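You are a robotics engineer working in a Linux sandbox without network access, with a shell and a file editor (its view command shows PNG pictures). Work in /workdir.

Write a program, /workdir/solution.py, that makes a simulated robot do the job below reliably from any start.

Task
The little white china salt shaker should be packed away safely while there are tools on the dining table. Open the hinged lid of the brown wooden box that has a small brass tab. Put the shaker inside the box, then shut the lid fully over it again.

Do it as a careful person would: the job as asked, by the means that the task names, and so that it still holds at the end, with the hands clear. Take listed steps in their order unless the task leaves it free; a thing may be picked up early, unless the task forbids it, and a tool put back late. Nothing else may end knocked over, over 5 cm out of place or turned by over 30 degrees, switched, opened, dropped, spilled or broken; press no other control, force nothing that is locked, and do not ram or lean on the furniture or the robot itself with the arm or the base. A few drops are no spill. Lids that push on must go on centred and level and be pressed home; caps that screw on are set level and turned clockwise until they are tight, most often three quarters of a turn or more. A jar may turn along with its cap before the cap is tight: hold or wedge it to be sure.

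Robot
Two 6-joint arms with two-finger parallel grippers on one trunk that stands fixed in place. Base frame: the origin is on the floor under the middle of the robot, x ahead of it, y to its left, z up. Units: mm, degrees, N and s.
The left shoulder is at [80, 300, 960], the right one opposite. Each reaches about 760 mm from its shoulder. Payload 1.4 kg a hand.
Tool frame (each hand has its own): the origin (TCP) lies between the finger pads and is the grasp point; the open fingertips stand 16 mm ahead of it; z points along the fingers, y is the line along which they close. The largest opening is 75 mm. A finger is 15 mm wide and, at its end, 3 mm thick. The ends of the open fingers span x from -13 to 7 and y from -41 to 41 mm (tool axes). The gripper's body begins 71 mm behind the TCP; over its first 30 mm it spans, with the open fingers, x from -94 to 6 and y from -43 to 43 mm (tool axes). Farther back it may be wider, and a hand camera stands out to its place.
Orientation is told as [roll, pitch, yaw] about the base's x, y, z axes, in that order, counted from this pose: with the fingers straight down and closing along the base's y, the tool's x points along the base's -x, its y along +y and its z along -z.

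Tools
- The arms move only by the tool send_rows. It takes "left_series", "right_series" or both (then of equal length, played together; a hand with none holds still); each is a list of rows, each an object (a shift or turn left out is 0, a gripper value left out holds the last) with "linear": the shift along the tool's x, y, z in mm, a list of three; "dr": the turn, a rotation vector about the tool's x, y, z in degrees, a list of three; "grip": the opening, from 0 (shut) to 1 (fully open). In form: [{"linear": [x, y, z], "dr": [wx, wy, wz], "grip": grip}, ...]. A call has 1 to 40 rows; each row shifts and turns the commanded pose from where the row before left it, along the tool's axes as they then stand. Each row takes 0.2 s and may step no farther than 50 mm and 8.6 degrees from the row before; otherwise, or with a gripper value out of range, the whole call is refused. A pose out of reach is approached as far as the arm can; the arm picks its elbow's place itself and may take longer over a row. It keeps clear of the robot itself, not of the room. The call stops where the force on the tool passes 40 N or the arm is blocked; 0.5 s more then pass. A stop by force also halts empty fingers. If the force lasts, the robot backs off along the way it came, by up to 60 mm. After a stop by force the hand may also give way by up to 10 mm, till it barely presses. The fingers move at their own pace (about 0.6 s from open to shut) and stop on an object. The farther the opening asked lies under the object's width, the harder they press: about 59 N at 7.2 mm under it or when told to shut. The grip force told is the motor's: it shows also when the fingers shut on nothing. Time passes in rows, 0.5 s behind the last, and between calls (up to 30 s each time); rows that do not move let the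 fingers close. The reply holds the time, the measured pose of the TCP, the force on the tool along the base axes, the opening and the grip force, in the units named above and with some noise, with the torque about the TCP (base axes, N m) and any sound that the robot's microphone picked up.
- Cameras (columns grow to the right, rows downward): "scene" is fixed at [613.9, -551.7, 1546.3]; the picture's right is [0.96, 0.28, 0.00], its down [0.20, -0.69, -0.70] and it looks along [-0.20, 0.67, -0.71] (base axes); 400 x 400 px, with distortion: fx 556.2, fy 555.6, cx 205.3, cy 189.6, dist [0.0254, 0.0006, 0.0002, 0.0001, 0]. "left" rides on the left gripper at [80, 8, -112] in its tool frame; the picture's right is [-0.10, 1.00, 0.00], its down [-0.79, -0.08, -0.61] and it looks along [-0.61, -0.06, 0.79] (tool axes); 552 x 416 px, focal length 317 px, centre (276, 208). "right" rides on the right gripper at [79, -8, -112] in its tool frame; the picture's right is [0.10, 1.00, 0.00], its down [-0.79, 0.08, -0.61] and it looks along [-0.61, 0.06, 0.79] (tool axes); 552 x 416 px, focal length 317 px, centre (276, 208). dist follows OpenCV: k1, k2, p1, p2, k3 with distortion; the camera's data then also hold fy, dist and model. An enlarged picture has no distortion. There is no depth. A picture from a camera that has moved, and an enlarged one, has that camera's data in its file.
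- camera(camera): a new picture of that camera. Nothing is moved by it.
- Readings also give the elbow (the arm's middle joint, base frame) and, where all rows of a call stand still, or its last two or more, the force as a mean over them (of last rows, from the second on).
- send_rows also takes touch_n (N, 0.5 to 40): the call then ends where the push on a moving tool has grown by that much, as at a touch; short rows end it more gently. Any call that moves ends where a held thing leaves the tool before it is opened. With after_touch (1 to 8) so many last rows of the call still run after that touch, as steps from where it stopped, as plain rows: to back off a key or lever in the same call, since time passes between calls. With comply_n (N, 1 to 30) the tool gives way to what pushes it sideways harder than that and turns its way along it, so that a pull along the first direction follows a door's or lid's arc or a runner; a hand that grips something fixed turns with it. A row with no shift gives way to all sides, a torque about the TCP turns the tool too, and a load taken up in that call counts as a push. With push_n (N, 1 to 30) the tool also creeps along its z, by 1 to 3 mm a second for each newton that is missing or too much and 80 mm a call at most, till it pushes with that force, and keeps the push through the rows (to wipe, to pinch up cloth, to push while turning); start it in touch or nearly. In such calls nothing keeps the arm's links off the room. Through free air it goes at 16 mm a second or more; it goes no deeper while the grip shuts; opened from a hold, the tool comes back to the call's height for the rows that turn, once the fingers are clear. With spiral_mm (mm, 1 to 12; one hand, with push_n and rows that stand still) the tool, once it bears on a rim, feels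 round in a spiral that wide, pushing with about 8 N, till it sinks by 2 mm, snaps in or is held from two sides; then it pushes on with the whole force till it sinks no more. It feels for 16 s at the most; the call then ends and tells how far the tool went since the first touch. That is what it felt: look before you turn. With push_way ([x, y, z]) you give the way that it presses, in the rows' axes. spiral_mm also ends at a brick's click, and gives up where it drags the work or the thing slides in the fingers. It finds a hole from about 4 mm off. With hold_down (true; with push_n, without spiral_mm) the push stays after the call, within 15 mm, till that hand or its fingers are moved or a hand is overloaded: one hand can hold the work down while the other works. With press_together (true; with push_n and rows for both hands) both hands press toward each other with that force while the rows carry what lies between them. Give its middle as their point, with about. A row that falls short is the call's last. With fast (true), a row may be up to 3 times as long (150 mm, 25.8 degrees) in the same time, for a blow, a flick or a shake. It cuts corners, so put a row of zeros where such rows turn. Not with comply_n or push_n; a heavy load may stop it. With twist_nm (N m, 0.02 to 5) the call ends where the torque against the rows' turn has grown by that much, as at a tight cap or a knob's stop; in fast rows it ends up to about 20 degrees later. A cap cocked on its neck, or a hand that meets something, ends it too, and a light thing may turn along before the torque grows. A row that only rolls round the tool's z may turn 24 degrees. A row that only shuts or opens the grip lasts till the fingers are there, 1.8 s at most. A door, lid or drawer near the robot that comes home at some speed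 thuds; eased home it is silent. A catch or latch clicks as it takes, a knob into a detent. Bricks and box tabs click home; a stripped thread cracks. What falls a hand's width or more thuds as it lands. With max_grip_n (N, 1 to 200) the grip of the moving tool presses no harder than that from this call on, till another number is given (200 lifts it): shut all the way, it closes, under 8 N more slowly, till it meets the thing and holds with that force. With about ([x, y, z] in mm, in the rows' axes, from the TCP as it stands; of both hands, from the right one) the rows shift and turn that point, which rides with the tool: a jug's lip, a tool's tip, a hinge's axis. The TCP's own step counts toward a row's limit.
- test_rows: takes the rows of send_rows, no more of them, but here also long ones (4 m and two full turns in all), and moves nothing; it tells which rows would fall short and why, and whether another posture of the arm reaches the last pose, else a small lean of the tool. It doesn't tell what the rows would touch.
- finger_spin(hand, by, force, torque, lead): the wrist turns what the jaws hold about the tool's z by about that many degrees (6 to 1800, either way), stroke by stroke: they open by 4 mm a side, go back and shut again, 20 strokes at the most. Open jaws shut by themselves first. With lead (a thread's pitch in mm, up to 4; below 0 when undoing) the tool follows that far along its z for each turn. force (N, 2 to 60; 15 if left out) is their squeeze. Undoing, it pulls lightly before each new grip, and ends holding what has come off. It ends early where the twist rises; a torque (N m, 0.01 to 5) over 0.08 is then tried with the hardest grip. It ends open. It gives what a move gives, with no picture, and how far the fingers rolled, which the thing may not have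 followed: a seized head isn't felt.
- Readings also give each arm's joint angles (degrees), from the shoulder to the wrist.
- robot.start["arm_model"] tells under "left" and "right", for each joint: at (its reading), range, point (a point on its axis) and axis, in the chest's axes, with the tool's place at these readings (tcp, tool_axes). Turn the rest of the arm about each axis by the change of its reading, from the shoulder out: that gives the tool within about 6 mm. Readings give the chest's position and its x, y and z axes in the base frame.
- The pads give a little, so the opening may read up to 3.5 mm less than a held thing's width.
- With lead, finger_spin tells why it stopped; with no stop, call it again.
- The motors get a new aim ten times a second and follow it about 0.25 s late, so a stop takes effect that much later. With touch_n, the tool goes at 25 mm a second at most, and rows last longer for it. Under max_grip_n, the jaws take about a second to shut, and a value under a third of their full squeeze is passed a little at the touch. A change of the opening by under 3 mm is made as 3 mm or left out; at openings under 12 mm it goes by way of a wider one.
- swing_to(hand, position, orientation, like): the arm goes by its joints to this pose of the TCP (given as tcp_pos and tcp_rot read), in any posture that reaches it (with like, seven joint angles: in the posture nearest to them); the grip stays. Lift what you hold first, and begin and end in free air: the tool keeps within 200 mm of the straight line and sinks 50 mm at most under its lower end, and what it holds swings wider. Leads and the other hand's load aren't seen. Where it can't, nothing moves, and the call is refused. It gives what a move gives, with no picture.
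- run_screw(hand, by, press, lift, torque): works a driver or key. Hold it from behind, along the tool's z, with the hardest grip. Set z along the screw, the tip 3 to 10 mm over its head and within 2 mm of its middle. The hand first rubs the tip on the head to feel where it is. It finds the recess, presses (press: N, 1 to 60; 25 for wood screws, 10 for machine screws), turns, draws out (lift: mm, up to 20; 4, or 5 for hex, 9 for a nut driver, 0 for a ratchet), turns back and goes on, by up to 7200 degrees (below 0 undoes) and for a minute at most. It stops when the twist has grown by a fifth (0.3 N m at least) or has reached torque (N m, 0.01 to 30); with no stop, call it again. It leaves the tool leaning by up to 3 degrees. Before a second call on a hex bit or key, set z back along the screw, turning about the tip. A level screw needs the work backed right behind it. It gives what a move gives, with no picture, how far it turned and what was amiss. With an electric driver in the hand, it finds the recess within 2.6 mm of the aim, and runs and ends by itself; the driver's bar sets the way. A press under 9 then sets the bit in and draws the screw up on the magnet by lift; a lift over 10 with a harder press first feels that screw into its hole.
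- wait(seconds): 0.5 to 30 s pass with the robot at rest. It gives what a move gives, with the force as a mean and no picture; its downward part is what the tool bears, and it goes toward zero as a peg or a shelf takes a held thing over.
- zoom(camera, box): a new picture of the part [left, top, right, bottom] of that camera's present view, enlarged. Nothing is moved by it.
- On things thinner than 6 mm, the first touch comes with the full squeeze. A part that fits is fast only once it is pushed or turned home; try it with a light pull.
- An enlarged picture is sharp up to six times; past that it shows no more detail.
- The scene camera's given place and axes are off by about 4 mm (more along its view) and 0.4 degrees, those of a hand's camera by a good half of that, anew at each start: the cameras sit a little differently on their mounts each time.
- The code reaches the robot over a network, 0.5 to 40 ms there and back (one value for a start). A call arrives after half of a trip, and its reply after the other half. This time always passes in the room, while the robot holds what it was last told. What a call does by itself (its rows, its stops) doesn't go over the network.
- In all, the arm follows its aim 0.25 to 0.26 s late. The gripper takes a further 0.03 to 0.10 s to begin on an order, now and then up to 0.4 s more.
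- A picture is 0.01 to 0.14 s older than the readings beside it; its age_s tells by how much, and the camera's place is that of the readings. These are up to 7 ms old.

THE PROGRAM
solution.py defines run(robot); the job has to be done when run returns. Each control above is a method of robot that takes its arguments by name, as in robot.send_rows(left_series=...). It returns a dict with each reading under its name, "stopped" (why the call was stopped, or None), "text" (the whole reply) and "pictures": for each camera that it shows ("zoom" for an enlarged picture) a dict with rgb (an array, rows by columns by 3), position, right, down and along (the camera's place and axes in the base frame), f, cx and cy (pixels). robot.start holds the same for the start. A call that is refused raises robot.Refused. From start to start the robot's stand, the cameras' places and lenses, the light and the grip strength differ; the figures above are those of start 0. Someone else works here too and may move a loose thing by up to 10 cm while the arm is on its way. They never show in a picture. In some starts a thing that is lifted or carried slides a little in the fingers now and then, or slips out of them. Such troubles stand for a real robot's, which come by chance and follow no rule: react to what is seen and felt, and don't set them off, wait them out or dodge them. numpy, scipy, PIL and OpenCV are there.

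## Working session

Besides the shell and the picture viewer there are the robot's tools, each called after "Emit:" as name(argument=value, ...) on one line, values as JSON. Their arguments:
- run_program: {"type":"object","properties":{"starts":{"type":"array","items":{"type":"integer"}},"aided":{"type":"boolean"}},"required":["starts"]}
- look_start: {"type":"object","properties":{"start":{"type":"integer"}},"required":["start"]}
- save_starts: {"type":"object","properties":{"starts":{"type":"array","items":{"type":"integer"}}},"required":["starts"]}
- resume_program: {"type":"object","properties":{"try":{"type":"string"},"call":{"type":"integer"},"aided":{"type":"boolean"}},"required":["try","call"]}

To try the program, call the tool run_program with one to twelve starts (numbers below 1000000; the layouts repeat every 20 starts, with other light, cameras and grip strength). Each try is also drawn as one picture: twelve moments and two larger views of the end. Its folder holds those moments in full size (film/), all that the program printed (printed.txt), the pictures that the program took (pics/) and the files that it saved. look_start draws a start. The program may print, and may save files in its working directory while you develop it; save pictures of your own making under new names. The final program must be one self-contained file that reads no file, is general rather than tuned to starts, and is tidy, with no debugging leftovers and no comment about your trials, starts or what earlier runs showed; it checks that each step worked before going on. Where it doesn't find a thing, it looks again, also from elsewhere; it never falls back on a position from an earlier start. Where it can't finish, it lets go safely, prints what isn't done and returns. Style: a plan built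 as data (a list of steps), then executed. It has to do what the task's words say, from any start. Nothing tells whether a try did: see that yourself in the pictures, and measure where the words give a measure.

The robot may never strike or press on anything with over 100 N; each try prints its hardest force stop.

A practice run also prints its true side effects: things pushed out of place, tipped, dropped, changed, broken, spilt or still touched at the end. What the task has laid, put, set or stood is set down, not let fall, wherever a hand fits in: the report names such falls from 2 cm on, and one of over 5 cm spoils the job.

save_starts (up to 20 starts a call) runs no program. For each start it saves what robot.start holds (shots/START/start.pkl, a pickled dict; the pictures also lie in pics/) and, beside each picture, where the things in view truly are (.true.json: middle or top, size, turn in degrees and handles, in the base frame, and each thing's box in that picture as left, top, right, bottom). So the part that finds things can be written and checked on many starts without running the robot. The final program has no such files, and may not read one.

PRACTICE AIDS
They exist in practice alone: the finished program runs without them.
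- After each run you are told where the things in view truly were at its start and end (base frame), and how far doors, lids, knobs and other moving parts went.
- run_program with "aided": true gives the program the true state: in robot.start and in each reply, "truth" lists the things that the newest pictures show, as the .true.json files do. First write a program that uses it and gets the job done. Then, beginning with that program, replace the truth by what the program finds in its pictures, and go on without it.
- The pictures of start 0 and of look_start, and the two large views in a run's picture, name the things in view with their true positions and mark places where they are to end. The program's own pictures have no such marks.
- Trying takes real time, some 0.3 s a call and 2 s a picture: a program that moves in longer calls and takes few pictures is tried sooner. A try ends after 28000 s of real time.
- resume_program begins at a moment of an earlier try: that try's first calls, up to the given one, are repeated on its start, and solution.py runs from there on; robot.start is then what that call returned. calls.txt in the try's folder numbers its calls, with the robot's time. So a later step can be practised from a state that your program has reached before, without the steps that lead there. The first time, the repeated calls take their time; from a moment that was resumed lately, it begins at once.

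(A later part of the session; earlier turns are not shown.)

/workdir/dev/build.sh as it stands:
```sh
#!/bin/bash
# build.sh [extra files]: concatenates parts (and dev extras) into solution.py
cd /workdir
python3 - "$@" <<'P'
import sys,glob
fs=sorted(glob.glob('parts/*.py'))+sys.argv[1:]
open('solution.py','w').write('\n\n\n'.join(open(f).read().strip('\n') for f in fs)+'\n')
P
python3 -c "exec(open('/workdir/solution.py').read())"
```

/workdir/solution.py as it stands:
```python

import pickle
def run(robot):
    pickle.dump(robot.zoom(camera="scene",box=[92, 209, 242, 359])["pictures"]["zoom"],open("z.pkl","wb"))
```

```bash
cd /workdir; cat parts/70_job.py
```

```text
# ---------------------------------------------------------------- the job

TAB_OPENING = 30.0
TAB_CAGE = 12.0
LID_ANGLES = [0, 20, 40, 60, 80, 98]
LID_CORNER = pose(place=[25, 0, -55])  # from the tab, in the tool's frame
PLAIN_SIGHT = 105
GENTLE_SQUEEZE = 8.0
CARRYING_SQUEEZE = 5.0
HOVER_PACE = 5.0
PASSING_HEADING = 5.0
BOX_FRONT = np.array([-5, -100, 0])
CAP = pose(place=[0, 0, 68])
CAP_WIDTHS = 28.3, 31.5
STANDING_DOUBT = [6, 6, 0.3, 0.2, 0.2, 0.1]
LYING_DOUBT = [6, 6, 1, 1.5, 1.5, 12]
HELD_DOUBTS = [2, 0.7, 3, 1, 5, 0.1], [4, 1, 7, 5, 10, 0.1]

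# Where a hand looks from: (heading, tilt, roll) and place, in the base frame for the room, else in the box's frame.
ROOM_LOOKOUTS = [((25, 20, 0), [400, -170, 1040]), ((0, 25, 0), [400, -230, 1060]), ((45, 25, 0), [420, -60, 1060])]
SHUT_LOOKOUTS = [((25, 75, 90), [-170, -30, 200]), ((22, 82, 90), [-105, -70, 160])]
OPEN_LOOKOUTS = [((22, 38, 0), [-120, -40, 165]), ((35, 45, 0), [-150, 50, 160]), ((5, 35, 0), [-140, -60, 190])]
INSIDE_LOOKOUTS = [((25, 35, 90), [-60, -10, 200]), ((25, 30, 90), [-20, -15, 215])]
LEFT_LOOKOUTS = [((-35, 35, 0), [-160, 220, 210]), ((-25, 35, 0), [-150, 170, 190])]


class Trouble(Exception):
    """A step didn't go as it should."""


def expect(condition, trouble):
    if not condition:
        raise Trouble(trouble)


class Job:
    def __init__(self, robot):
        self.robot, self.belief, self.cloth = robot, Belief(), Cloth()
        self.arms = {side: Arm(robot, side, self.belief) for side in ("left", "right")}
        self.arm = None
        self.box = "lost"  # or "sighted" from afar, "placed" by a hand's camera, "moved" from there
        self.shaker = "lost"  # or "standing", "lying", "held", "inside"
        self.held = None  # the held shaker's frame in the tool's frame
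        self.stands = []  # the places on the table where the shaker was seen standing

    # ---- seeing

    def scene(self, point=None, size=240.0):
        """A picture from the scene camera, enlarged round a point if one is given."""
        view = View(self.robot.camera(camera="scene")["pictures"]["scene"])
        if point is None:
            return view
        local = apply(inv(view.camera(self.belief)), point)
        half = size / 2 * view.f / local[2]
        middle = np.clip(view.pixels(local), half, np.array(view.free.shape[::-1]) - half)
        box = [int(value) for value in (*(middle - half), *(middle + half))]
        return View(self.robot.zoom(camera="scene", box=box)["pictures"]["zoom"])

    def adopt_best(self, fits, enough):
        """Adopts the best of these (belief, share of the outline found) if that share is enough."""
        fits = [fit for fit in fits if fit[1] > enough]
        if fits:
            self.belief.adopt(max(fits, key=lambda fit: fit[1])[0])
        return bool(fits)

    def see_box(self, view):
        """Refines the box and its lid where they are expected."""
        wider = self.belief.copy()
        wider.loosen("box", [5, 5, 3])
        wider.loosen("lid", [6])
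        return (self.adopt_best([self.belief.fit_box(view)], 0.6) or self.adopt_best([wider.fit_box(view)], 0.73))

    def see_lid(self, view):
        """Looks for the lid at any angle on the box where it is expected."""
        guesses = [self.belief.copy() for _ in LID_ANGLES]
        for guess, angle in zip(guesses, LID_ANGLES):
            guess.reset("lid", angle, [7 if angle else 1])
        return self.adopt_best([guess.fit_box(view) for guess in guesses], 0.7)

    def search_box(self, view, least_in_sight=0):
        """Looks for the box all over the view, however its lid stands."""
        near = self.box != "lost"
        for x, y, yaw in [self.belief["box"]] * (self.box == "sighted") + list(box_candidates(view, self.belief, near)):
            fits = []
            for turn, angle in grid([0], LID_ANGLES) if near else grid([0, 180], LID_ANGLES[::5]):
                guess = self.belief.copy()
                guess.reset("box", [x, y, yaw + turn], [9, 9, 6])
                guess.reset("lid", angle, [7 if angle else 0.5])
                guess.pin("box", view.camera)
                fits.append(guess.fit_box(view))
            if self.adopt_best([fit for fit in fits if fit[0].box_in_sight(view) > least_in_sight], 0.72):
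                return True
        return False

    def see_shaker(self, view):
        """Refines the shaker where it is expected."""
        return self.adopt_best([self.belief.fit_shaker(view)], 0.6)

    def search_shaker(self, view, enlarge=False):
        """Looks for the shaker anywhere in the view, standing or lying, and notes where it is."""
        near, fits = self.belief.shaker()[:3, 3] if self.stands else None, []
        for lying in (False, True):
            for frame in shaker_candidates(view, self.belief, near, lying):
                guess = self.belief.copy()
                guess.put_shaker(frame, LYING_DOUBT if lying else STANDING_DOUBT)
                guess.pin("shaker", view.camera)
                shown = self.scene(apply(frame, 38 * UP)) if enlarge else view
                found, share = guess.fit_shaker(shown)
                fits.append((found, share * (found.shaker_in_sight(shown) > (60 if enlarge else 35))))
                if fits[-1][1] > 0.75:
                    break
            if any(share > 0.75 for _, share in fits):
                break
        if not self.adopt_best(fits, 0.65):
            return False
        self.shaker = "standing" if self.belief.shaker()[2, 2] > 0.9 else "lying"
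        if self.shaker == "standing":
            self.stands.append(self.belief["shaker"][:2])
        return True

    def see_held(self, view):
        """Refines how the shaker hangs in the fingers, and rules it out of the view."""
        to_camera, box = inv(self.arm.mount), inv(self.arm.camera()) @ self.belief.box()

        def held(fix):
            return self.held @ CAP @ nudge(fix) @ inv(CAP)

        for spread in HELD_DOUBTS:
            fix, _, share = fit_outline(view, lambda fix: shaker_outline(to_camera @ held(fix), box, self.belief.lid),
                                        np.zeros(6), np.diag(spread) ** 2)
            if share > 0.6:
                self.held = held(fix)
            if not share <= 0.6 or self.cap_is_gripped():
                break
        view.hide(apply(to_camera @ self.held, SHAKER_HULL))

    def feel_held(self):
        """Makes sure that the shaker is still between the fingers."""
        arm = self.arm
        for _ in range(4):
            if arm.opening > 20 and arm.squeeze < CARRYING_SQUEEZE / 2:
                arm.rest(1.0)
        if arm.opening < 23:
            below = apply(arm.tool(), [0, 0, 0]) * [1, 1, 0] + self.belief.table * UP
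            self.belief.put_shaker(pose(place=below), STANDING_DOUBT)
            self.shaker = "lost"
            arm.move(shifted(arm.tool(), max(10, self.belief.table + 150 - arm.tool()[2, 3]) * UP), pace=15)
            arm.grip(SHAKER_APPROACH)
            raise Trouble("the shaker slipped out of the fingers")

    def look(self):
        """A picture from the hand, by which what it holds is refined."""
        view = self.arm.look()
        if self.shaker == "held":
            self.see_held(view)
        return view

    def glance(self):
        """A picture from the hand, by which the box is refined too; where it should show plainly, it has to."""
        view = self.look()
        fit = self.belief.fit_box(view)
        if self.adopt_best([fit], 0.62):
            self.cloth.note(view, self.belief)
        elif fit[1] < 0.55 and self.box == "placed" and self.belief.box_in_sight(view) > PLAIN_SIGHT:
            self.watch_box(view)
        return view

    def watch_box(self, view=None):
        """Refines the box by a picture from the hand, and makes sure that it and its lid are where they should be."""
        if not (self.see_box(view or self.look()) or self.see_box(self.scene())):
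            self.box = "moved"
            raise Trouble("the box or its lid isn't where it should be")

    # ---- moving

    def go(self, *goals, **how):
        free = self.arm.move(*goals, **how)
        if self.shaker == "held":
            self.feel_held()
        expect(free, "the hand was stopped on its way")

    def moving_points(self, opening=None):
        """Points on the hand and on what it holds, in the tool's frame."""
        cloud = hand_cloud(max(opening or 0, self.arm.opening))
        return np.vstack([cloud, apply(self.held, SHAKER_HULL)]) if self.shaker == "held" else cloud

    def travel(self, goal, opening=None, room=22, **how):
        """Goes through the air to a pose, round the box and the shaker."""
        others = [(self.belief.box(), CLUTTER)]
        if self.stands and self.shaker != "held":
            others.append((self.belief.shaker(), [SHAKER_HULL.min(0), SHAKER_HULL.max(0)]))
        search = self.arm, goal, air_vias(self.arm.tool(), goal), self.moving_points(opening)
        route = find_route(*search, room, others) or find_route(*search, room / 3, others)
        if not route:
            self.go(shifted(self.arm.tool(), 35 * UP), pace=8)
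            raise Trouble("no free way for the hand")
        self.go(*route, opening=opening, **how)

    def lookouts(self, places, opening=None):
        """Goes to each of these places round the box in turn, or as near as the arm reaches, and yields there."""
        for turn, place in places:
            goals = [shifted(self.belief.box() @ pose(aimed(*turn), place), [-back, 0, 0]) for back in (0, 20, 50, 90)]
            goal = next((goal for goal in goals if spare_reach(self.arm, goal) > 0), None)
            if goal is not None:
                self.travel(goal, opening)
                yield

    def use(self, side):
        """Parks the other hand; raises this one and finds its camera's place, if that is still to do."""
        if self.arm is self.arms[side]:
            return
        if self.arm:
            self.withdraw()
        arm = self.arm = self.arms[side]
        if arm.mount is arm.told_mount:
            self.go(arm.parking, opening=TAB_OPENING)
            for opening in (45, 20):
                if not arm.calibrate():
                    arm.grip(opening)
                else:
                    break

    def withdraw(self):
        self.travel(self.arm.parking)

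    # ---- finding

    def find_box(self):
        def views():
            yield self.scene()
            for turn, place in ROOM_LOOKOUTS:
                self.go(pose(aimed(*turn), place))
                yield self.look()
                yield self.scene()

        expect(any(self.search_box(view) for view in views()), "the box isn't in sight")
        self.box = "sighted"
        self.belief.note_home()

    def trace_box(self):
        """Looks for the box from where the hand is, so that the hand can find its way round it."""
        if not self.search_box(self.look(), PLAIN_SIGHT):
            self.search_box(self.scene())
        self.box = "sighted"

    def survey(self):
        """Looks at the whole box from the hand and finds it and its lid's angle afresh."""
        for _ in self.lookouts(SHUT_LOOKOUTS[:1] * int(self.belief.lid < 45) + OPEN_LOOKOUTS):
            view = self.look()
            if not (self.box == "placed" and self.see_lid(view)):
                if not self.search_box(view, PLAIN_SIGHT):
                    continue
                self.box = "placed"
                self.see_box(self.scene())
            self.cloth.note(view, self.belief)
            return
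        self.box = "lost"
        raise Trouble("the box isn't where it was")

    def shaker_is_inside(self):
        if any(white_in_box(self.glance(), self.belief) for _ in self.lookouts(INSIDE_LOOKOUTS)):
            self.shaker = "inside"
        return self.shaker == "inside"

    def find_shaker(self):
        if self.belief.lid > 60 and self.shaker_is_inside():
            return
        expect(any(self.search_shaker(self.glance()) or self.search_shaker(self.scene(), enlarge=True)
                   for _ in self.lookouts(OPEN_LOOKOUTS, FULL_OPENING)), "the shaker isn't in sight")

    # ---- the lid

    def take_tab(self, offset=np.eye(4)):
        """Closes the fingers loosely round the tab, or at an offset from it; returns how they slant to the lid."""
        arm, belief = self.arm, self.belief
        for _ in self.lookouts(SHUT_LOOKOUTS[1:] * int(belief.lid < 45), TAB_OPENING):
            self.watch_box()
        headings = choose_tab_headings(arm)
        self.travel(tab_clear_pose(belief, belief.lid, headings) @ offset, TAB_OPENING, within=3)
        for share in (0.5, 0):
            self.watch_box()
            self.go(tab_clear_pose(belief, belief.lid, headings, share) @ offset, pace=6, within=2)
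        self.watch_box()
        self.go(tab_pose(belief, belief.lid, headings) @ offset, pace=4, within=2)
        arm.grip(TAB_CAGE)
        return headings

    def swing_lid(self, stops):
        """Leads the lid by its tab through these angles, following it with the camera, and lets go of it."""
        arm, belief = self.arm, self.belief
        headings = self.take_tab()
        angle, way = belief.lid, np.sign(stops[-1] - belief.lid)
        try:
            for stop in [stop for stop in stops if way * (stop - angle) > 3]:
                arc = [tab_pose(belief, step, headings) for step in np.linspace(angle, stop, 4)[1:]]
                self.go(*arc, **({"pace": 1.2} if stop < 0 else {"pace": 12, "within": 4}))
                angle = np.clip(stop, 0, LID_OPEN)
                belief.reset("lid", angle, [2])
                belief.loosen("box", [0.7, 0.7, 0.5])
                self.watch_box()
        except Trouble:
            self.box = "moved"
            raise
        finally:
            arm.grip(TAB_OPENING)
            arm.move(tab_pose(belief, angle, headings), tab_clear_pose(belief, angle, headings), pace=8)
            belief.loosen("lid", [2])

    def open_lid(self):
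        self.swing_lid([7, 20, 35, 50, 65, 80, 92, LID_OPEN + 1])

    def shut_lid(self):
        self.swing_lid([90, 77, 62, 47, 32, 18, 8, -3])

    def lid_is_open(self):
        self.survey()
        return self.belief.lid > LID_WIDE

    def lid_is_shut(self):
        self.survey()
        return self.belief.lid < LID_SHUT

    # ---- a box that was pushed away

    def box_has_strayed(self):
        shift = self.belief["box"] - self.belief["home"]
        return np.linalg.norm(shift[:2]) > 25 or abs(shift[2]) > 15

    def slide_box(self):
        """Slides the box back to where it first stood, by its tab or, if the lid stands up, by the lid's near corner."""
        arm, belief = self.arm, self.belief
        offset = LID_CORNER if belief.lid > 45 else np.eye(4)
        headings = self.take_tab(offset)
        arm.grip(0)
        hold = inv(belief.box()) @ arm.tool()
        belief["box"] = belief["home"]
        belief.loosen("box", [5, 5, 4])
        try:
            self.go(belief.box() @ hold, pace=4)
        except Trouble:
            self.box = "moved"
            raise
        finally:
            arm.grip(TAB_OPENING)
            arm.move(arm.tool() @ inv(tab_pose(belief, belief.lid, headings) @ offset)
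                     @ tab_clear_pose(belief, belief.lid, headings) @ offset, pace=8)

    def box_is_home(self):
        self.survey()
        return not self.box_has_strayed()

    # ---- the shaker

    def grasp_for_box(self):
        arm = self.arms["right"]
        return choose_grasp(arm, lambda tilt: choose_set_down(arm, inv(cap_pose(np.eye(4), 0, tilt)))[1])

    def shaker_has_strayed(self):
        """Whether the shaker has been moved to where the right hand can't take it."""
        return (self.shaker == "standing" and np.linalg.norm(self.belief["shaker"][:2] - self.stands[0]) > 20
                and not self.grasp_for_box())

    def close_in(self, grasp):
        """Brings the open fingers round the standing shaker's cap, looking at it on the way."""
        belief, planned = self.belief, self.belief["shaker"][:2]

        def short_of_cap(back):
            return cap_pose(belief.shaker(), *grasp) @ pose(place=[0, 0, -back])

        self.travel(short_of_cap(105), SHAKER_APPROACH)
        for back in (65, 35, 12, 0, 0):
            view, retreat = self.glance(), short_of_cap(max(back, 70))
            belief.loosen("shaker", [1.5, 1.5, 0, 0, 0, 0])
            if not (back < 65 and self.see_shaker(view) or self.search_shaker(view) or self.see_shaker(view)):
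                self.shaker = "lost"
            if (self.shaker != "standing" or np.linalg.norm(belief["shaker"][:2] - planned) > 20
                    or spare_reach(self.arm, short_of_cap(0)) < -2):
                self.go(retreat, pace=15)
                raise Trouble("the shaker isn't where it was")
            self.go(short_of_cap(back), pace=10 if back else 4, within=3 if back else 1.8)

    def held_attitude(self):
        """The heading and tilt of the fingers in the held shaker's frame."""
        x, y, z = inv(self.held)[:3, 2]
        return np.degrees([np.arctan2(y, x), np.arccos(-z)])

    def cap_is_gripped(self):
        """Whether the pads lie on the cap's side, not on its upper rim or on the shoulder below it."""
        seated = inv(self.held)[2, 3] < seat_height(self.held_attitude()[1]) + 3
        return seated and CAP_WIDTHS[0] < self.arm.opening < CAP_WIDTHS[1]

    def check_hold(self):
        """Stands the shaker down to take it anew if it has slid in the fingers."""
        self.glance()
        if not self.cap_is_gripped():
            self.stand_aside()
            raise Trouble("the shaker slid in the fingers")

    def lift_shaker(self, grasp):
        """Takes the standing shaker gently by its cap and lifts it just off the table."""
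        arm, belief = self.arm, self.belief
        if not grasp:
            self.shaker = "lost"
            raise Trouble("the shaker is out of reach")
        self.close_in(grasp)
        arm.grip(0, GENTLE_SQUEEZE)
        self.stands.append(belief["shaker"][:2])
        self.held = inv(arm.tool()) @ pose(rot([0, 0, grasp[0]]), belief.shaker()[:3, 3])
        self.shaker = "held"
        self.feel_held()
        self.glance()
        if not self.cap_is_gripped():
            self.shaker = "standing"
            arm.grip(SHAKER_APPROACH)
            self.go(arm.tool() @ pose(place=[0, 0, -50]), pace=10)
            raise Trouble("the fingers didn't meet the cap squarely")
        arm.grip(0, CARRYING_SQUEEZE)
        self.go(shifted(arm.tool(), SHAKER_HOVER * UP), pace=4, within=3)
        self.check_hold()

    def over(self, spot, height):
        """The tool with the held shaker so high over a spot."""
        return shifted(spot @ inv(self.held), height * UP)

    def hover_to(self, spot):
        """Carries the shaker close over the table to a spot, where the way is bare; tells whether it did."""
        arm, belief, goal = self.arm, self.belief, self.over(spot, SHAKER_HOVER)
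        lid = belief.box() @ lid_frame(belief.lid), LID + [[-5], [5]]
        route = (spare_reach(arm, goal) > 0
                 and find_route(arm, goal, corner_vias(belief, goal), self.moving_points(), 6, [lid]))
        if not (route and self.cloth.is_bare_along([(tool @ self.held)[:3, 3] for tool in [arm.tool(), *route]])):
            return False
        self.go(*route, pace=HOVER_PACE, within=3)
        self.stands.append(spot[:2, 3])
        return True

    def lift_over(self, spot, height):
        """Lifts the shaker, as straight up as the arm's reach allows, to a height over a spot and carries it there."""
        rise = max(self.over(spot, height)[2, 3] - self.arm.tool()[2, 3], 1)
        lifts = [shifted(self.arm.tool(), [-back, 0, rise]) for back in (0, 15, 30)]
        self.travel(max(lifts, key=lambda lift: min(spare_reach(self.arm, lift), 3)), room=6, pace=8)
        self.glance()
        self.travel(self.over(spot, height), room=12, pace=12, within=3)

    def set_down(self, spot, heights, look):
        """Lowers the shaker through these heights onto a spot (its frame for a belief) and lets go."""
        arm, belief = self.arm, self.belief
        for height in heights:
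            look()
            self.go(self.over(spot(belief), height), pace=8, within=2.2)
        look()
        self.go(self.over(spot(belief), -2), pace=3)
        arm.grip(SHAKER_RELEASE)
        belief.put_shaker(spot(belief), STANDING_DOUBT)
        self.shaker = "lost"
        self.go(shifted(arm.tool(), 50 * UP), pace=8, within=10)

    def stand_on_table(self, place):
        askew, tilt = self.held_attitude()
        heading = choose_heading(self.arm, pose(place=[*place, self.belief.table]), tilt)[1]
        expect(heading is not None, "no room to stand the shaker on the table")

        def spot(belief):
            return pose(rot([0, 0, heading - askew]), [*place, belief.table])

        if not self.hover_to(spot(self.belief)):
            self.lift_over(spot(self.belief), SHAKER_LIFT)
        self.set_down(spot, [8], self.glance)

    def stand_aside(self):
        """Stands the shaker on the latest of its former places that the box has left free."""
        frames = [pose(place=[*place, self.belief.table]) for place in self.stands]
        free = [frame for frame in frames if box_distance(apply(inv(self.belief.box()) @ frame, SHAKER_HULL), 0) > 4]
        expect(free, "no room to stand the shaker on the table")
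        self.stand_on_table(free[-1][:2, 3])

    def bring_shaker(self):
        """Stands the shaker back where it was first seen."""
        for _ in self.lookouts(LEFT_LOOKOUTS, SHAKER_APPROACH):
            self.glance()
        place = pose(place=[*self.stands[0], self.belief.table])
        self.lift_shaker(choose_grasp(self.arm, lambda tilt: choose_heading(self.arm, place, tilt)[0]))
        self.stand_on_table(self.stands[0])

    def shaker_is_standing(self):
        any(self.search_shaker(self.glance()) for _ in self.lookouts(LEFT_LOOKOUTS[::-1]))
        return self.shaker == "standing"

    def pick_shaker(self):
        expect(self.shaker == "standing", "the shaker lies on its side")
        self.lift_shaker(self.grasp_for_box())

    def shaker_is_held(self):
        return self.shaker == "held" and self.arm.squeeze > CARRYING_SQUEEZE / 2

    def carry_shaker(self):
        """Takes the shaker round the open lid at a height from which a slip does it no harm."""
        if self.hover_to(self.belief.box() @ pose(rot([0, 0, PASSING_HEADING - self.held_attitude()[0]]), BOX_FRONT)):
            self.check_hold()

    def put_shaker(self):
        spot, _ = choose_set_down(self.arm, self.held)
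        if spot is None:
            self.stand_aside()
            raise Trouble("the shaker hung askew in the fingers")
        self.lift_over(self.belief.box() @ spot, CROSSING_HEIGHT)
        self.set_down(lambda belief: belief.box() @ spot, (60, 25, 8), self.watch_box)

    def let_go(self):
        """Stands down what is held and parks the hand."""
        if self.shaker == "held":
            self.stand_aside()
        self.withdraw()
```

```bash
cd /workdir; cat parts/80_plan.py parts/50_arm.py parts/60_planning.py
```

```text
# ---------------------------------------------------------------- the plan

Step = collections.namedtuple("Step", "name hand needed action check")

PLAN = [
    Step("see where the box has got to", None, lambda job: job.box == "moved",
         Job.trace_box, None),
    Step("stand the shaker aside", None, lambda job: job.shaker == "held" and job.box != "placed",
         Job.stand_aside, None),
    Step("find the box", "right", lambda job: job.box == "lost",
         Job.find_box, None),
    Step("look at the box from close by", "right", lambda job: job.box == "sighted",
         Job.survey, None),
    Step("find the shaker", "right", lambda job: job.shaker == "lost",
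         Job.find_shaker, None),
    Step("slide the box back to its place", "right", lambda job: job.shaker != "held" and job.box_has_strayed(),
         Job.slide_box, Job.box_is_home),
    Step("open the lid", "right", lambda job: job.shaker in ("standing", "lying") and job.belief.lid <= LID_WIDE,
         Job.open_lid, Job.lid_is_open),
    Step("bring the shaker within reach", "left", Job.shaker_has_strayed,
         Job.bring_shaker, Job.shaker_is_standing),
    Step("pick up the shaker", "right", lambda job: job.shaker in ("standing", "lying"),
         Job.pick_shaker, Job.shaker_is_held),
    Step("carry the shaker to the box's front", "right", lambda job: job.shaker == "held",
         Job.carry_shaker, Job.shaker_is_held),
    Step("stand the shaker in the box", "right", lambda job: job.shaker == "held",
         Job.put_shaker, Job.shaker_is_inside),
    Step("shut the lid", "right", lambda job: job.belief.lid >= LID_SHUT,
         Job.shut_lid, Job.lid_is_shut),
    Step("withdraw the hand", "right", lambda job: True,
         Job.withdraw, None),
]
TRIES = 6


def run(robot):
    """Goes through the plan, doing the steps that are still needed, and begins it anew after a trouble."""
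    job, failures = Job(robot), collections.Counter()
    while True:
        try:
            for at, step in enumerate(PLAN):
                if step.needed(job):
                    job.use(step.hand or job.arm.side)
                    step.action(job)
                    expect(step.check is None or step.check(job), "its check failed")
            print("Done: the shaker is in the box and the lid is shut.")
            return
        except (Trouble, robot.Refused) as trouble:
            print(f"{step.name}: {trouble}")
            failures[at] += 1
            if failures[at] == TRIES:
                break
    with contextlib.suppress(Trouble, robot.Refused):
        job.let_go()
    print("Not done:", ", ".join(step.name for step in PLAN[at:]))
# ---------------------------------------------------------------- arms

FULL_OPENING = 75.0
FULL_SQUEEZE = 200.0
FRICTION_LAG = np.array([0.22, 0.8, 0.42, 0.33, 0.22, 0.22])  # degrees by which a moving joint trails its aim
MISS_WEIGHT = np.array([1, 1, 1, 0.8, 0.8, 0.8])
SETTLING_ROWS = 4


class Arm:
    """Moves one hand by its believed true pose and takes pictures with its camera."""

    def __init__(self, robot, side, belief):
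        self.robot, self.side, self.belief = robot, side, belief
        self.chain = Chain(robot.start, side)
        self.angles, self.lag = self.chain.home, np.zeros(6)
        self.take(robot.start)
        self.mount = self.told_mount = inv(self.tool()) @ told_camera(robot.start["pictures"][side])
        self.parking = shifted(self.tool(), [-20, 40 if side == "right" else -40, 100])

    def take(self, reply):
        """Takes over the readings of a reply."""
        def reading(name):
            return np.array(reply[f"{self.side}_{name}"], float)

        axes = Rotation.from_euler("xyz", reading("tcp_rot"), degrees=True).as_matrix() @ FINGERS_DOWN
        before = self.chain.forward(self.angles)
        read = pose(axes, reading("tcp_pos"))
        self.angles = self.chain.solve(read, reading("joint angles")[Chain.JOINTS], free=True)[0]
        self.opening, self.squeeze = float(reading("gripper_width")), float(reading("gripper_force"))
        kept = np.exp(-np.linalg.norm(difference(before, read) * [1, 1, 1, 3, 3, 3]) / 400)
        self.belief[f"{self.side} tool"] *= kept
        self.belief.fade(f"{self.side} tool", kept, TOOL_ERROR * np.sqrt(1 - kept ** 2))

    def tool(self, belief=None):
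        """Where the tool truly is."""
        belief = belief or self.belief
        return self.chain.forward(self.angles + belief[f"{self.side} joints"]) @ nudge(belief[f"{self.side} tool"])

    def camera(self, belief=None):
        return self.tool(belief) @ self.mount

    def angles_for(self, goal, near=None):
        """The joint readings that put the tool truly at this pose, and by how much they miss it."""
        return self.chain.solve(goal @ inv(nudge(self.belief[f"{self.side} tool"])),
                                self.angles if near is None else near, self.belief[f"{self.side} joints"])

    def waypoints(self, goals, pace):
        """Joint readings, one for each row, on straight lines through these true poses."""
        start, path = self.tool(), [self.angles]
        for goal in goals:
            count = steps_between(start, goal, pace)
            for share in np.arange(1, count + 1) / count:
                path.append(self.angles_for(between(start, goal, share), path[-1])[0])
            start = goal
        return path[1:]

    def correction(self, goal):
        """Joint changes toward a nearby pose; joints that would have to turn back against their friction are spared."""
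        jacobian = self.chain.motion(self.angles + self.belief[f"{self.side} joints"])[1] * MISS_WEIGHT[:, None]
        miss, options = difference(self.tool(), goal) * MISS_WEIGHT, []
        for used in grid(*[[0, 1]] * 6):
            part = jacobian * used
            step = np.linalg.solve(part.T @ part + 0.3 * np.eye(6), part.T @ miss)
            backlash = used * (np.sign(step) * FRICTION_LAG - self.lag)
            options.append((np.sum((part @ step - miss) ** 2) + np.sum((0.15 * jacobian * backlash) ** 2), step))
        return min(options, key=lambda option: option[0])[1]

    def follow(self, path, opening=None):
        """Passes through joint readings, leading each joint by its lag, and settles. False if the arm was stopped."""
        start, lag = self.angles, self.lag
        aims, rows = [start + lag], []
        for angles, step in zip(path, np.diff([start, *path], axis=0)):
            lag = lag + ramp(np.abs(step), 0.01, 0.05) * (np.sign(step) * FRICTION_LAG - lag)
            aims.append(angles + lag)
        for a, b in itertools.pairwise(map(self.chain.forward, aims)):
            count = steps_between(a, b, 45)
            for k in range(count):
                step = difference(np.eye(4), inv(between(a, b, k / count)) @ between(a, b, (k + 1) / count))
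                rows.append({"linear": step[:3].tolist(), "dr": step[3:].tolist()})
        if opening is not None:
            rows[0]["grip"] = opening / FULL_OPENING
        rows += [{"linear": [0, 0, 0]}] * SETTLING_ROWS
        for first in range(0, len(rows), 40):
            reply = self.robot.send_rows(**{f"{self.side}_series": rows[first:first + 40]})
            if reply["stopped"]:
                break
        self.take(reply)
        stuck = np.abs(self.angles - start) < 0.1
        self.lag = np.where(stuck, np.clip(aims[-1] - self.angles, -FRICTION_LAG, FRICTION_LAG), lag)
        if reply["stopped"]:
            self.lag = np.zeros(6)
        return not reply["stopped"]

    def miss(self, goal):
        return np.linalg.norm(difference(self.tool(), goal) * MISS_WEIGHT)

    def move(self, *goals, pace=30, within=None, opening=None):
        """Goes through these poses and, if asked, corrects until the last is met within so many mm."""
        free = self.follow(self.waypoints(goals, pace), opening)
        for _ in range(4 if within else 0):
            miss = self.miss(goals[-1])
            if free and miss > within:
                free = self.follow([self.angles + self.correction(goals[-1])])
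            if self.miss(goals[-1]) > max(4.5, 0.9 * miss):  # something is in the way
                break
        return free

    def grip(self, opening, force=FULL_SQUEEZE):
        rows = [{"grip": opening / FULL_OPENING}]
        self.take(self.robot.send_rows(**{f"{self.side}_series": rows}, max_grip_n=force))

    def rest(self, seconds):
        self.take(self.robot.wait(seconds=seconds))

    def look(self):
        """A picture from the hand's camera, with the hand itself ruled out."""
        view = View(self.robot.camera(camera=self.side)["pictures"][self.side], self.camera)
        for part in hand_parts(self.opening):
            view.hide(apply(inv(self.mount), part))
        return view

    def calibrate(self):
        """Finds the camera's place on the hand from the fingertips in its picture."""
        view = self.look()
        view.free[3:-3, 3:-3] = 1
        view.cloth[:] = 0
        doubt = np.diag([3, 3, 3, 0.3, 0.3, 0.3]) ** 2
        fix, _, share = fit_outline(
            view, lambda s: finger_outline(inv(self.told_mount @ nudge(s)), self.opening), np.zeros(6), doubt)
        if share > 0.6:
            self.mount = self.told_mount @ nudge(fix)
        return share > 0.6

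# ---------------------------------------------------------------- planning

REACH_MARGIN = np.array([3, 3, 11, 2, 3, 3])
CLUTTER = np.array([[-2000, -2000, -1000], [2000, 2000, 40]])  # where other things may lie, in the box's frame
LID_WIDE = 93.0
LID_SHUT = 1.5
TAB_GAP = 4.5
SHAKER_APPROACH = 60.0
SHAKER_RELEASE = 36.0
SHAKER_LIFT = 45.0
SHAKER_HOVER = 13.0
CROSSING_HEIGHT = 102.0
TILT_MERITS = {50: 0, 55: 8, 60: 6, 65: 4, 70: 2}


def block_distance(points, blocks):
    """Least signed distance from any of the points to any of the blocks."""
    blocks = np.array(blocks)
    beyond = np.maximum(blocks[:, :1] - points, points - blocks[:, 1:])
    return (np.linalg.norm(np.maximum(beyond, 0), axis=2) + np.minimum(beyond.max(2), 0)).min()


def box_distance(points, angle):
    """Least distance to the box and its lid, for points in the box's frame."""
    return min(block_distance(points, WALLS), block_distance(apply(inv(lid_frame(angle)), points), [LID, TAB]))


def spare_reach(arm, goal, near=None):
    """Degrees by which the joints stay inside their safe range at this pose; below 0 it is out of reach."""
    angles, miss = arm.angles_for(goal, near)
    spare = np.minimum(angles - arm.chain.limits[:, 0], arm.chain.limits[:, 1] - angles) - REACH_MARGIN
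    return spare.min() - miss


def find_route(arm, goal, vias, cloud, room, others=()):
    """The shortest way through some of the via poses that keeps a cloud on the hand clear of the box and of others."""
    start, to_box = arm.tool(), inv(arm.belief.box())

    def clearance(frame):
        gaps = [block_distance(apply(inv(other) @ frame, cloud), [block]) for other, block in others]
        return np.array([box_distance(apply(to_box @ frame, cloud), arm.belief.lid), *gaps])

    ends = [(frame, clearance(frame) - 2) for frame in (start, goal)]

    def is_free(frame):
        needs = [gaps + 0.15 * np.linalg.norm(frame[:3, 3] - end[:3, 3]) for end, gaps in ends]
        return (clearance(frame) >= np.minimum(room, np.minimum(*needs))).all()

    def leg_works(a, b):
        count = steps_between(a, b, 12)
        shares = list(np.arange(1, count + 1) / count)
        return (all(is_free(between(a, b, share)) for share in shares[count // 2::-3] + shares)
                and all(spare_reach(arm, between(a, b, share)) > -7 for share in shares[::-4]))

    nodes = [start, goal, *filter(is_free, vias)]
    places = np.array([node[:3, 3] for node in nodes])
    apart = np.linalg.norm(places[:, None] - places, axis=2) + 1
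    queue, unreached = [(0, 0, [0])], set(range(len(nodes)))
    while queue and queue[0][0] < 2 * apart[0, 1] + 250:
        _, length, route = heapq.heappop(queue)
        here = route[-1]
        if here in unreached and (here == 0 or leg_works(nodes[route[-2]], nodes[here])):
            if here == 1:
                return [nodes[k] for k in route[1:]]
            unreached.remove(here)
            for k in unreached:
                heapq.heappush(queue, (length + apart[here, k] + apart[k, 1], length + apart[here, k], route + [k]))
    return None


def air_vias(start, goal):
    """Poses behind and above the straight way between two."""
    return [shifted(between(start, goal, share), [-back, 0, up])
            for share, back, up in grid(np.linspace(0, 1, 6), [0, 25, 50, 75, 110, 160], [0, 45, 100, 160])]


def corner_vias(belief, goal):
    """Poses at a goal's height and attitude that lie closely round the box's corners."""
    height, gaps = (inv(belief.box()) @ goal)[2, 3], [0, 10, 21, 28, 33, 39, 48, 65]
    places = [[x * (BODY[1, 0] + beside), y * (BODY[1, 1] + before), height]
              for x, y, beside, before in grid([-1, 1], [-1, 1], gaps, gaps) if min(beside, before) < 40]
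    return [pose(goal[:3, :3], place) for place in apply(belief.box(), places)]


def tab_pose(belief, angle, headings, out=0.0, back=0.0):
    """The tool with the tab between its fingertips, or so far out from the lid and back along the fingers."""
    heading = np.interp(angle, [0, LID_OPEN], headings)
    corner = apply(pose(aimed(heading, 90, 90)), [7, 0, 15])
    place = [-3, LID[0, 1] - TAB_GAP - corner[1] - out, TAB[:, 2].mean()]
    return belief.box() @ lid_frame(angle) @ pose(aimed(heading, 88, 90), place) @ pose(place=[0, 0, -back])


def tab_clear_pose(belief, angle, headings, share=1.0):
    """The tool just off the tab: beside it while the lid is low, behind it while the lid is high."""
    out, back = (np.interp(angle, [20, 70], ends) for ends in ([26, 6], [0, 50]))
    return tab_pose(belief, angle, headings, share * out, share * back)


def choose_tab_headings(arm):
    """How the fingers slant to the lid's front when it is shut and when it is open."""
    def merit(angle, heading):
        poses = tab_pose(arm.belief, angle, [heading] * 2), tab_clear_pose(arm.belief, angle, [heading] * 2)
        return min(6, *(spare_reach(arm, goal) for goal in poses)) - 0.2 * abs(heading - 20)

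    return [max(range(5, 41, 3), key=lambda heading: merit(angle, heading)) for angle in (0, LID_OPEN)]


def seat_height(tilt):
    """How high over the shaker's foot the TCP is when fingers of this tilt hold the cap right above the shoulder."""
    return 82.0 - 0.21 * tilt


def cap_pose(shaker, heading, tilt):
    """The tool with a standing shaker's cap between its fingers; in closing they ride up the shoulder to their seat."""
    return pose(aimed(heading, tilt), shaker[:3, 3] + rot([0, 0, heading]) @ [-2.5, 0, seat_height(tilt) - 1.5])


def choose_set_down(arm, held):
    """Where to stand the shaker in the box: its frame in the box's frame, and a merit for the room round the hand.

    Only where the hand can't get down far enough, the frame lies a little over the box's floor.
    """
    cloud = np.vstack([apply(inv(held), hand_cloud(SHAKER_RELEASE)), SHAKER_HULL[SHAKER_HULL[:, 2] > 30]])
    pointing, lid = inv(held)[:3, 2], arm.belief.lid if arm.belief.lid > LID_WIDE else LID_OPEN
    level = rot([0, 0, -np.degrees(np.arctan2(pointing[1], pointing[0]))])
    for gap, spare, bonus in ((0, 6, 110), (0, 0, 100), (7, 0, 0)):
        spots = [pose(rot([0, 0, heading]) @ level, [x, y, HOLLOW[0, 2] + gap])
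                 for heading, x, y in grid(np.arange(-10, 41, 5), np.arange(-30, 46, 10), np.arange(-8, 17, 4))]
        rooms = np.array([box_distance(apply(spot, cloud), lid) for spot in spots])
        for k in np.argsort(-rooms)[:(rooms > 2).sum()]:
            goal = arm.belief.box() @ spots[k] @ inv(held)
            if min(spare_reach(arm, goal), spare_reach(arm, shifted(goal, CROSSING_HEIGHT * UP))) > spare:
                return spots[k], 2 * rooms[k] + bonus
    return None, 0.0


def choose_heading(arm, shaker, tilt):
    """The merit (0 if there is none) of the best heading for fingers of this tilt on a standing shaker, and that heading."""
    belief, cloud, best = arm.belief, hand_cloud(SHAKER_APPROACH), (0, None)
    for heading in range(-60, 61, 5):
        goal = cap_pose(shaker, heading, tilt)
        room = min(box_distance(apply(inv(belief.box()) @ goal @ pose(place=[0, 0, -back]), cloud), belief.lid)
                   for back in (0, 30, 60))
        if room > 4:
            spare = min(spare_reach(arm, goal), spare_reach(arm, shifted(goal, SHAKER_LIFT * UP)) + 2)
            merit = (spare > 0) * (20 + min(room, 20) + min(spare, 12))
            best = max(best, (merit, heading), key=lambda option: option[0])
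    return best


def choose_grasp(arm, merit_later):
    """Heading and tilt for taking the cap, given the merit of each tilt for setting the shaker down afterwards."""
    best = (0, None)
    for tilt, bonus in TILT_MERITS.items():
        merit, heading = choose_heading(arm, arm.belief.shaker(), tilt)
        later = merit and merit_later(tilt)
        if later:
            best = max(best, (merit + later + bonus, (heading, tilt)), key=lambda option: option[0])
    return best[1]
```

```bash
cd /workdir; dev/build.sh dev/spy.py dev/trace.py
```

```text
(no output)
```

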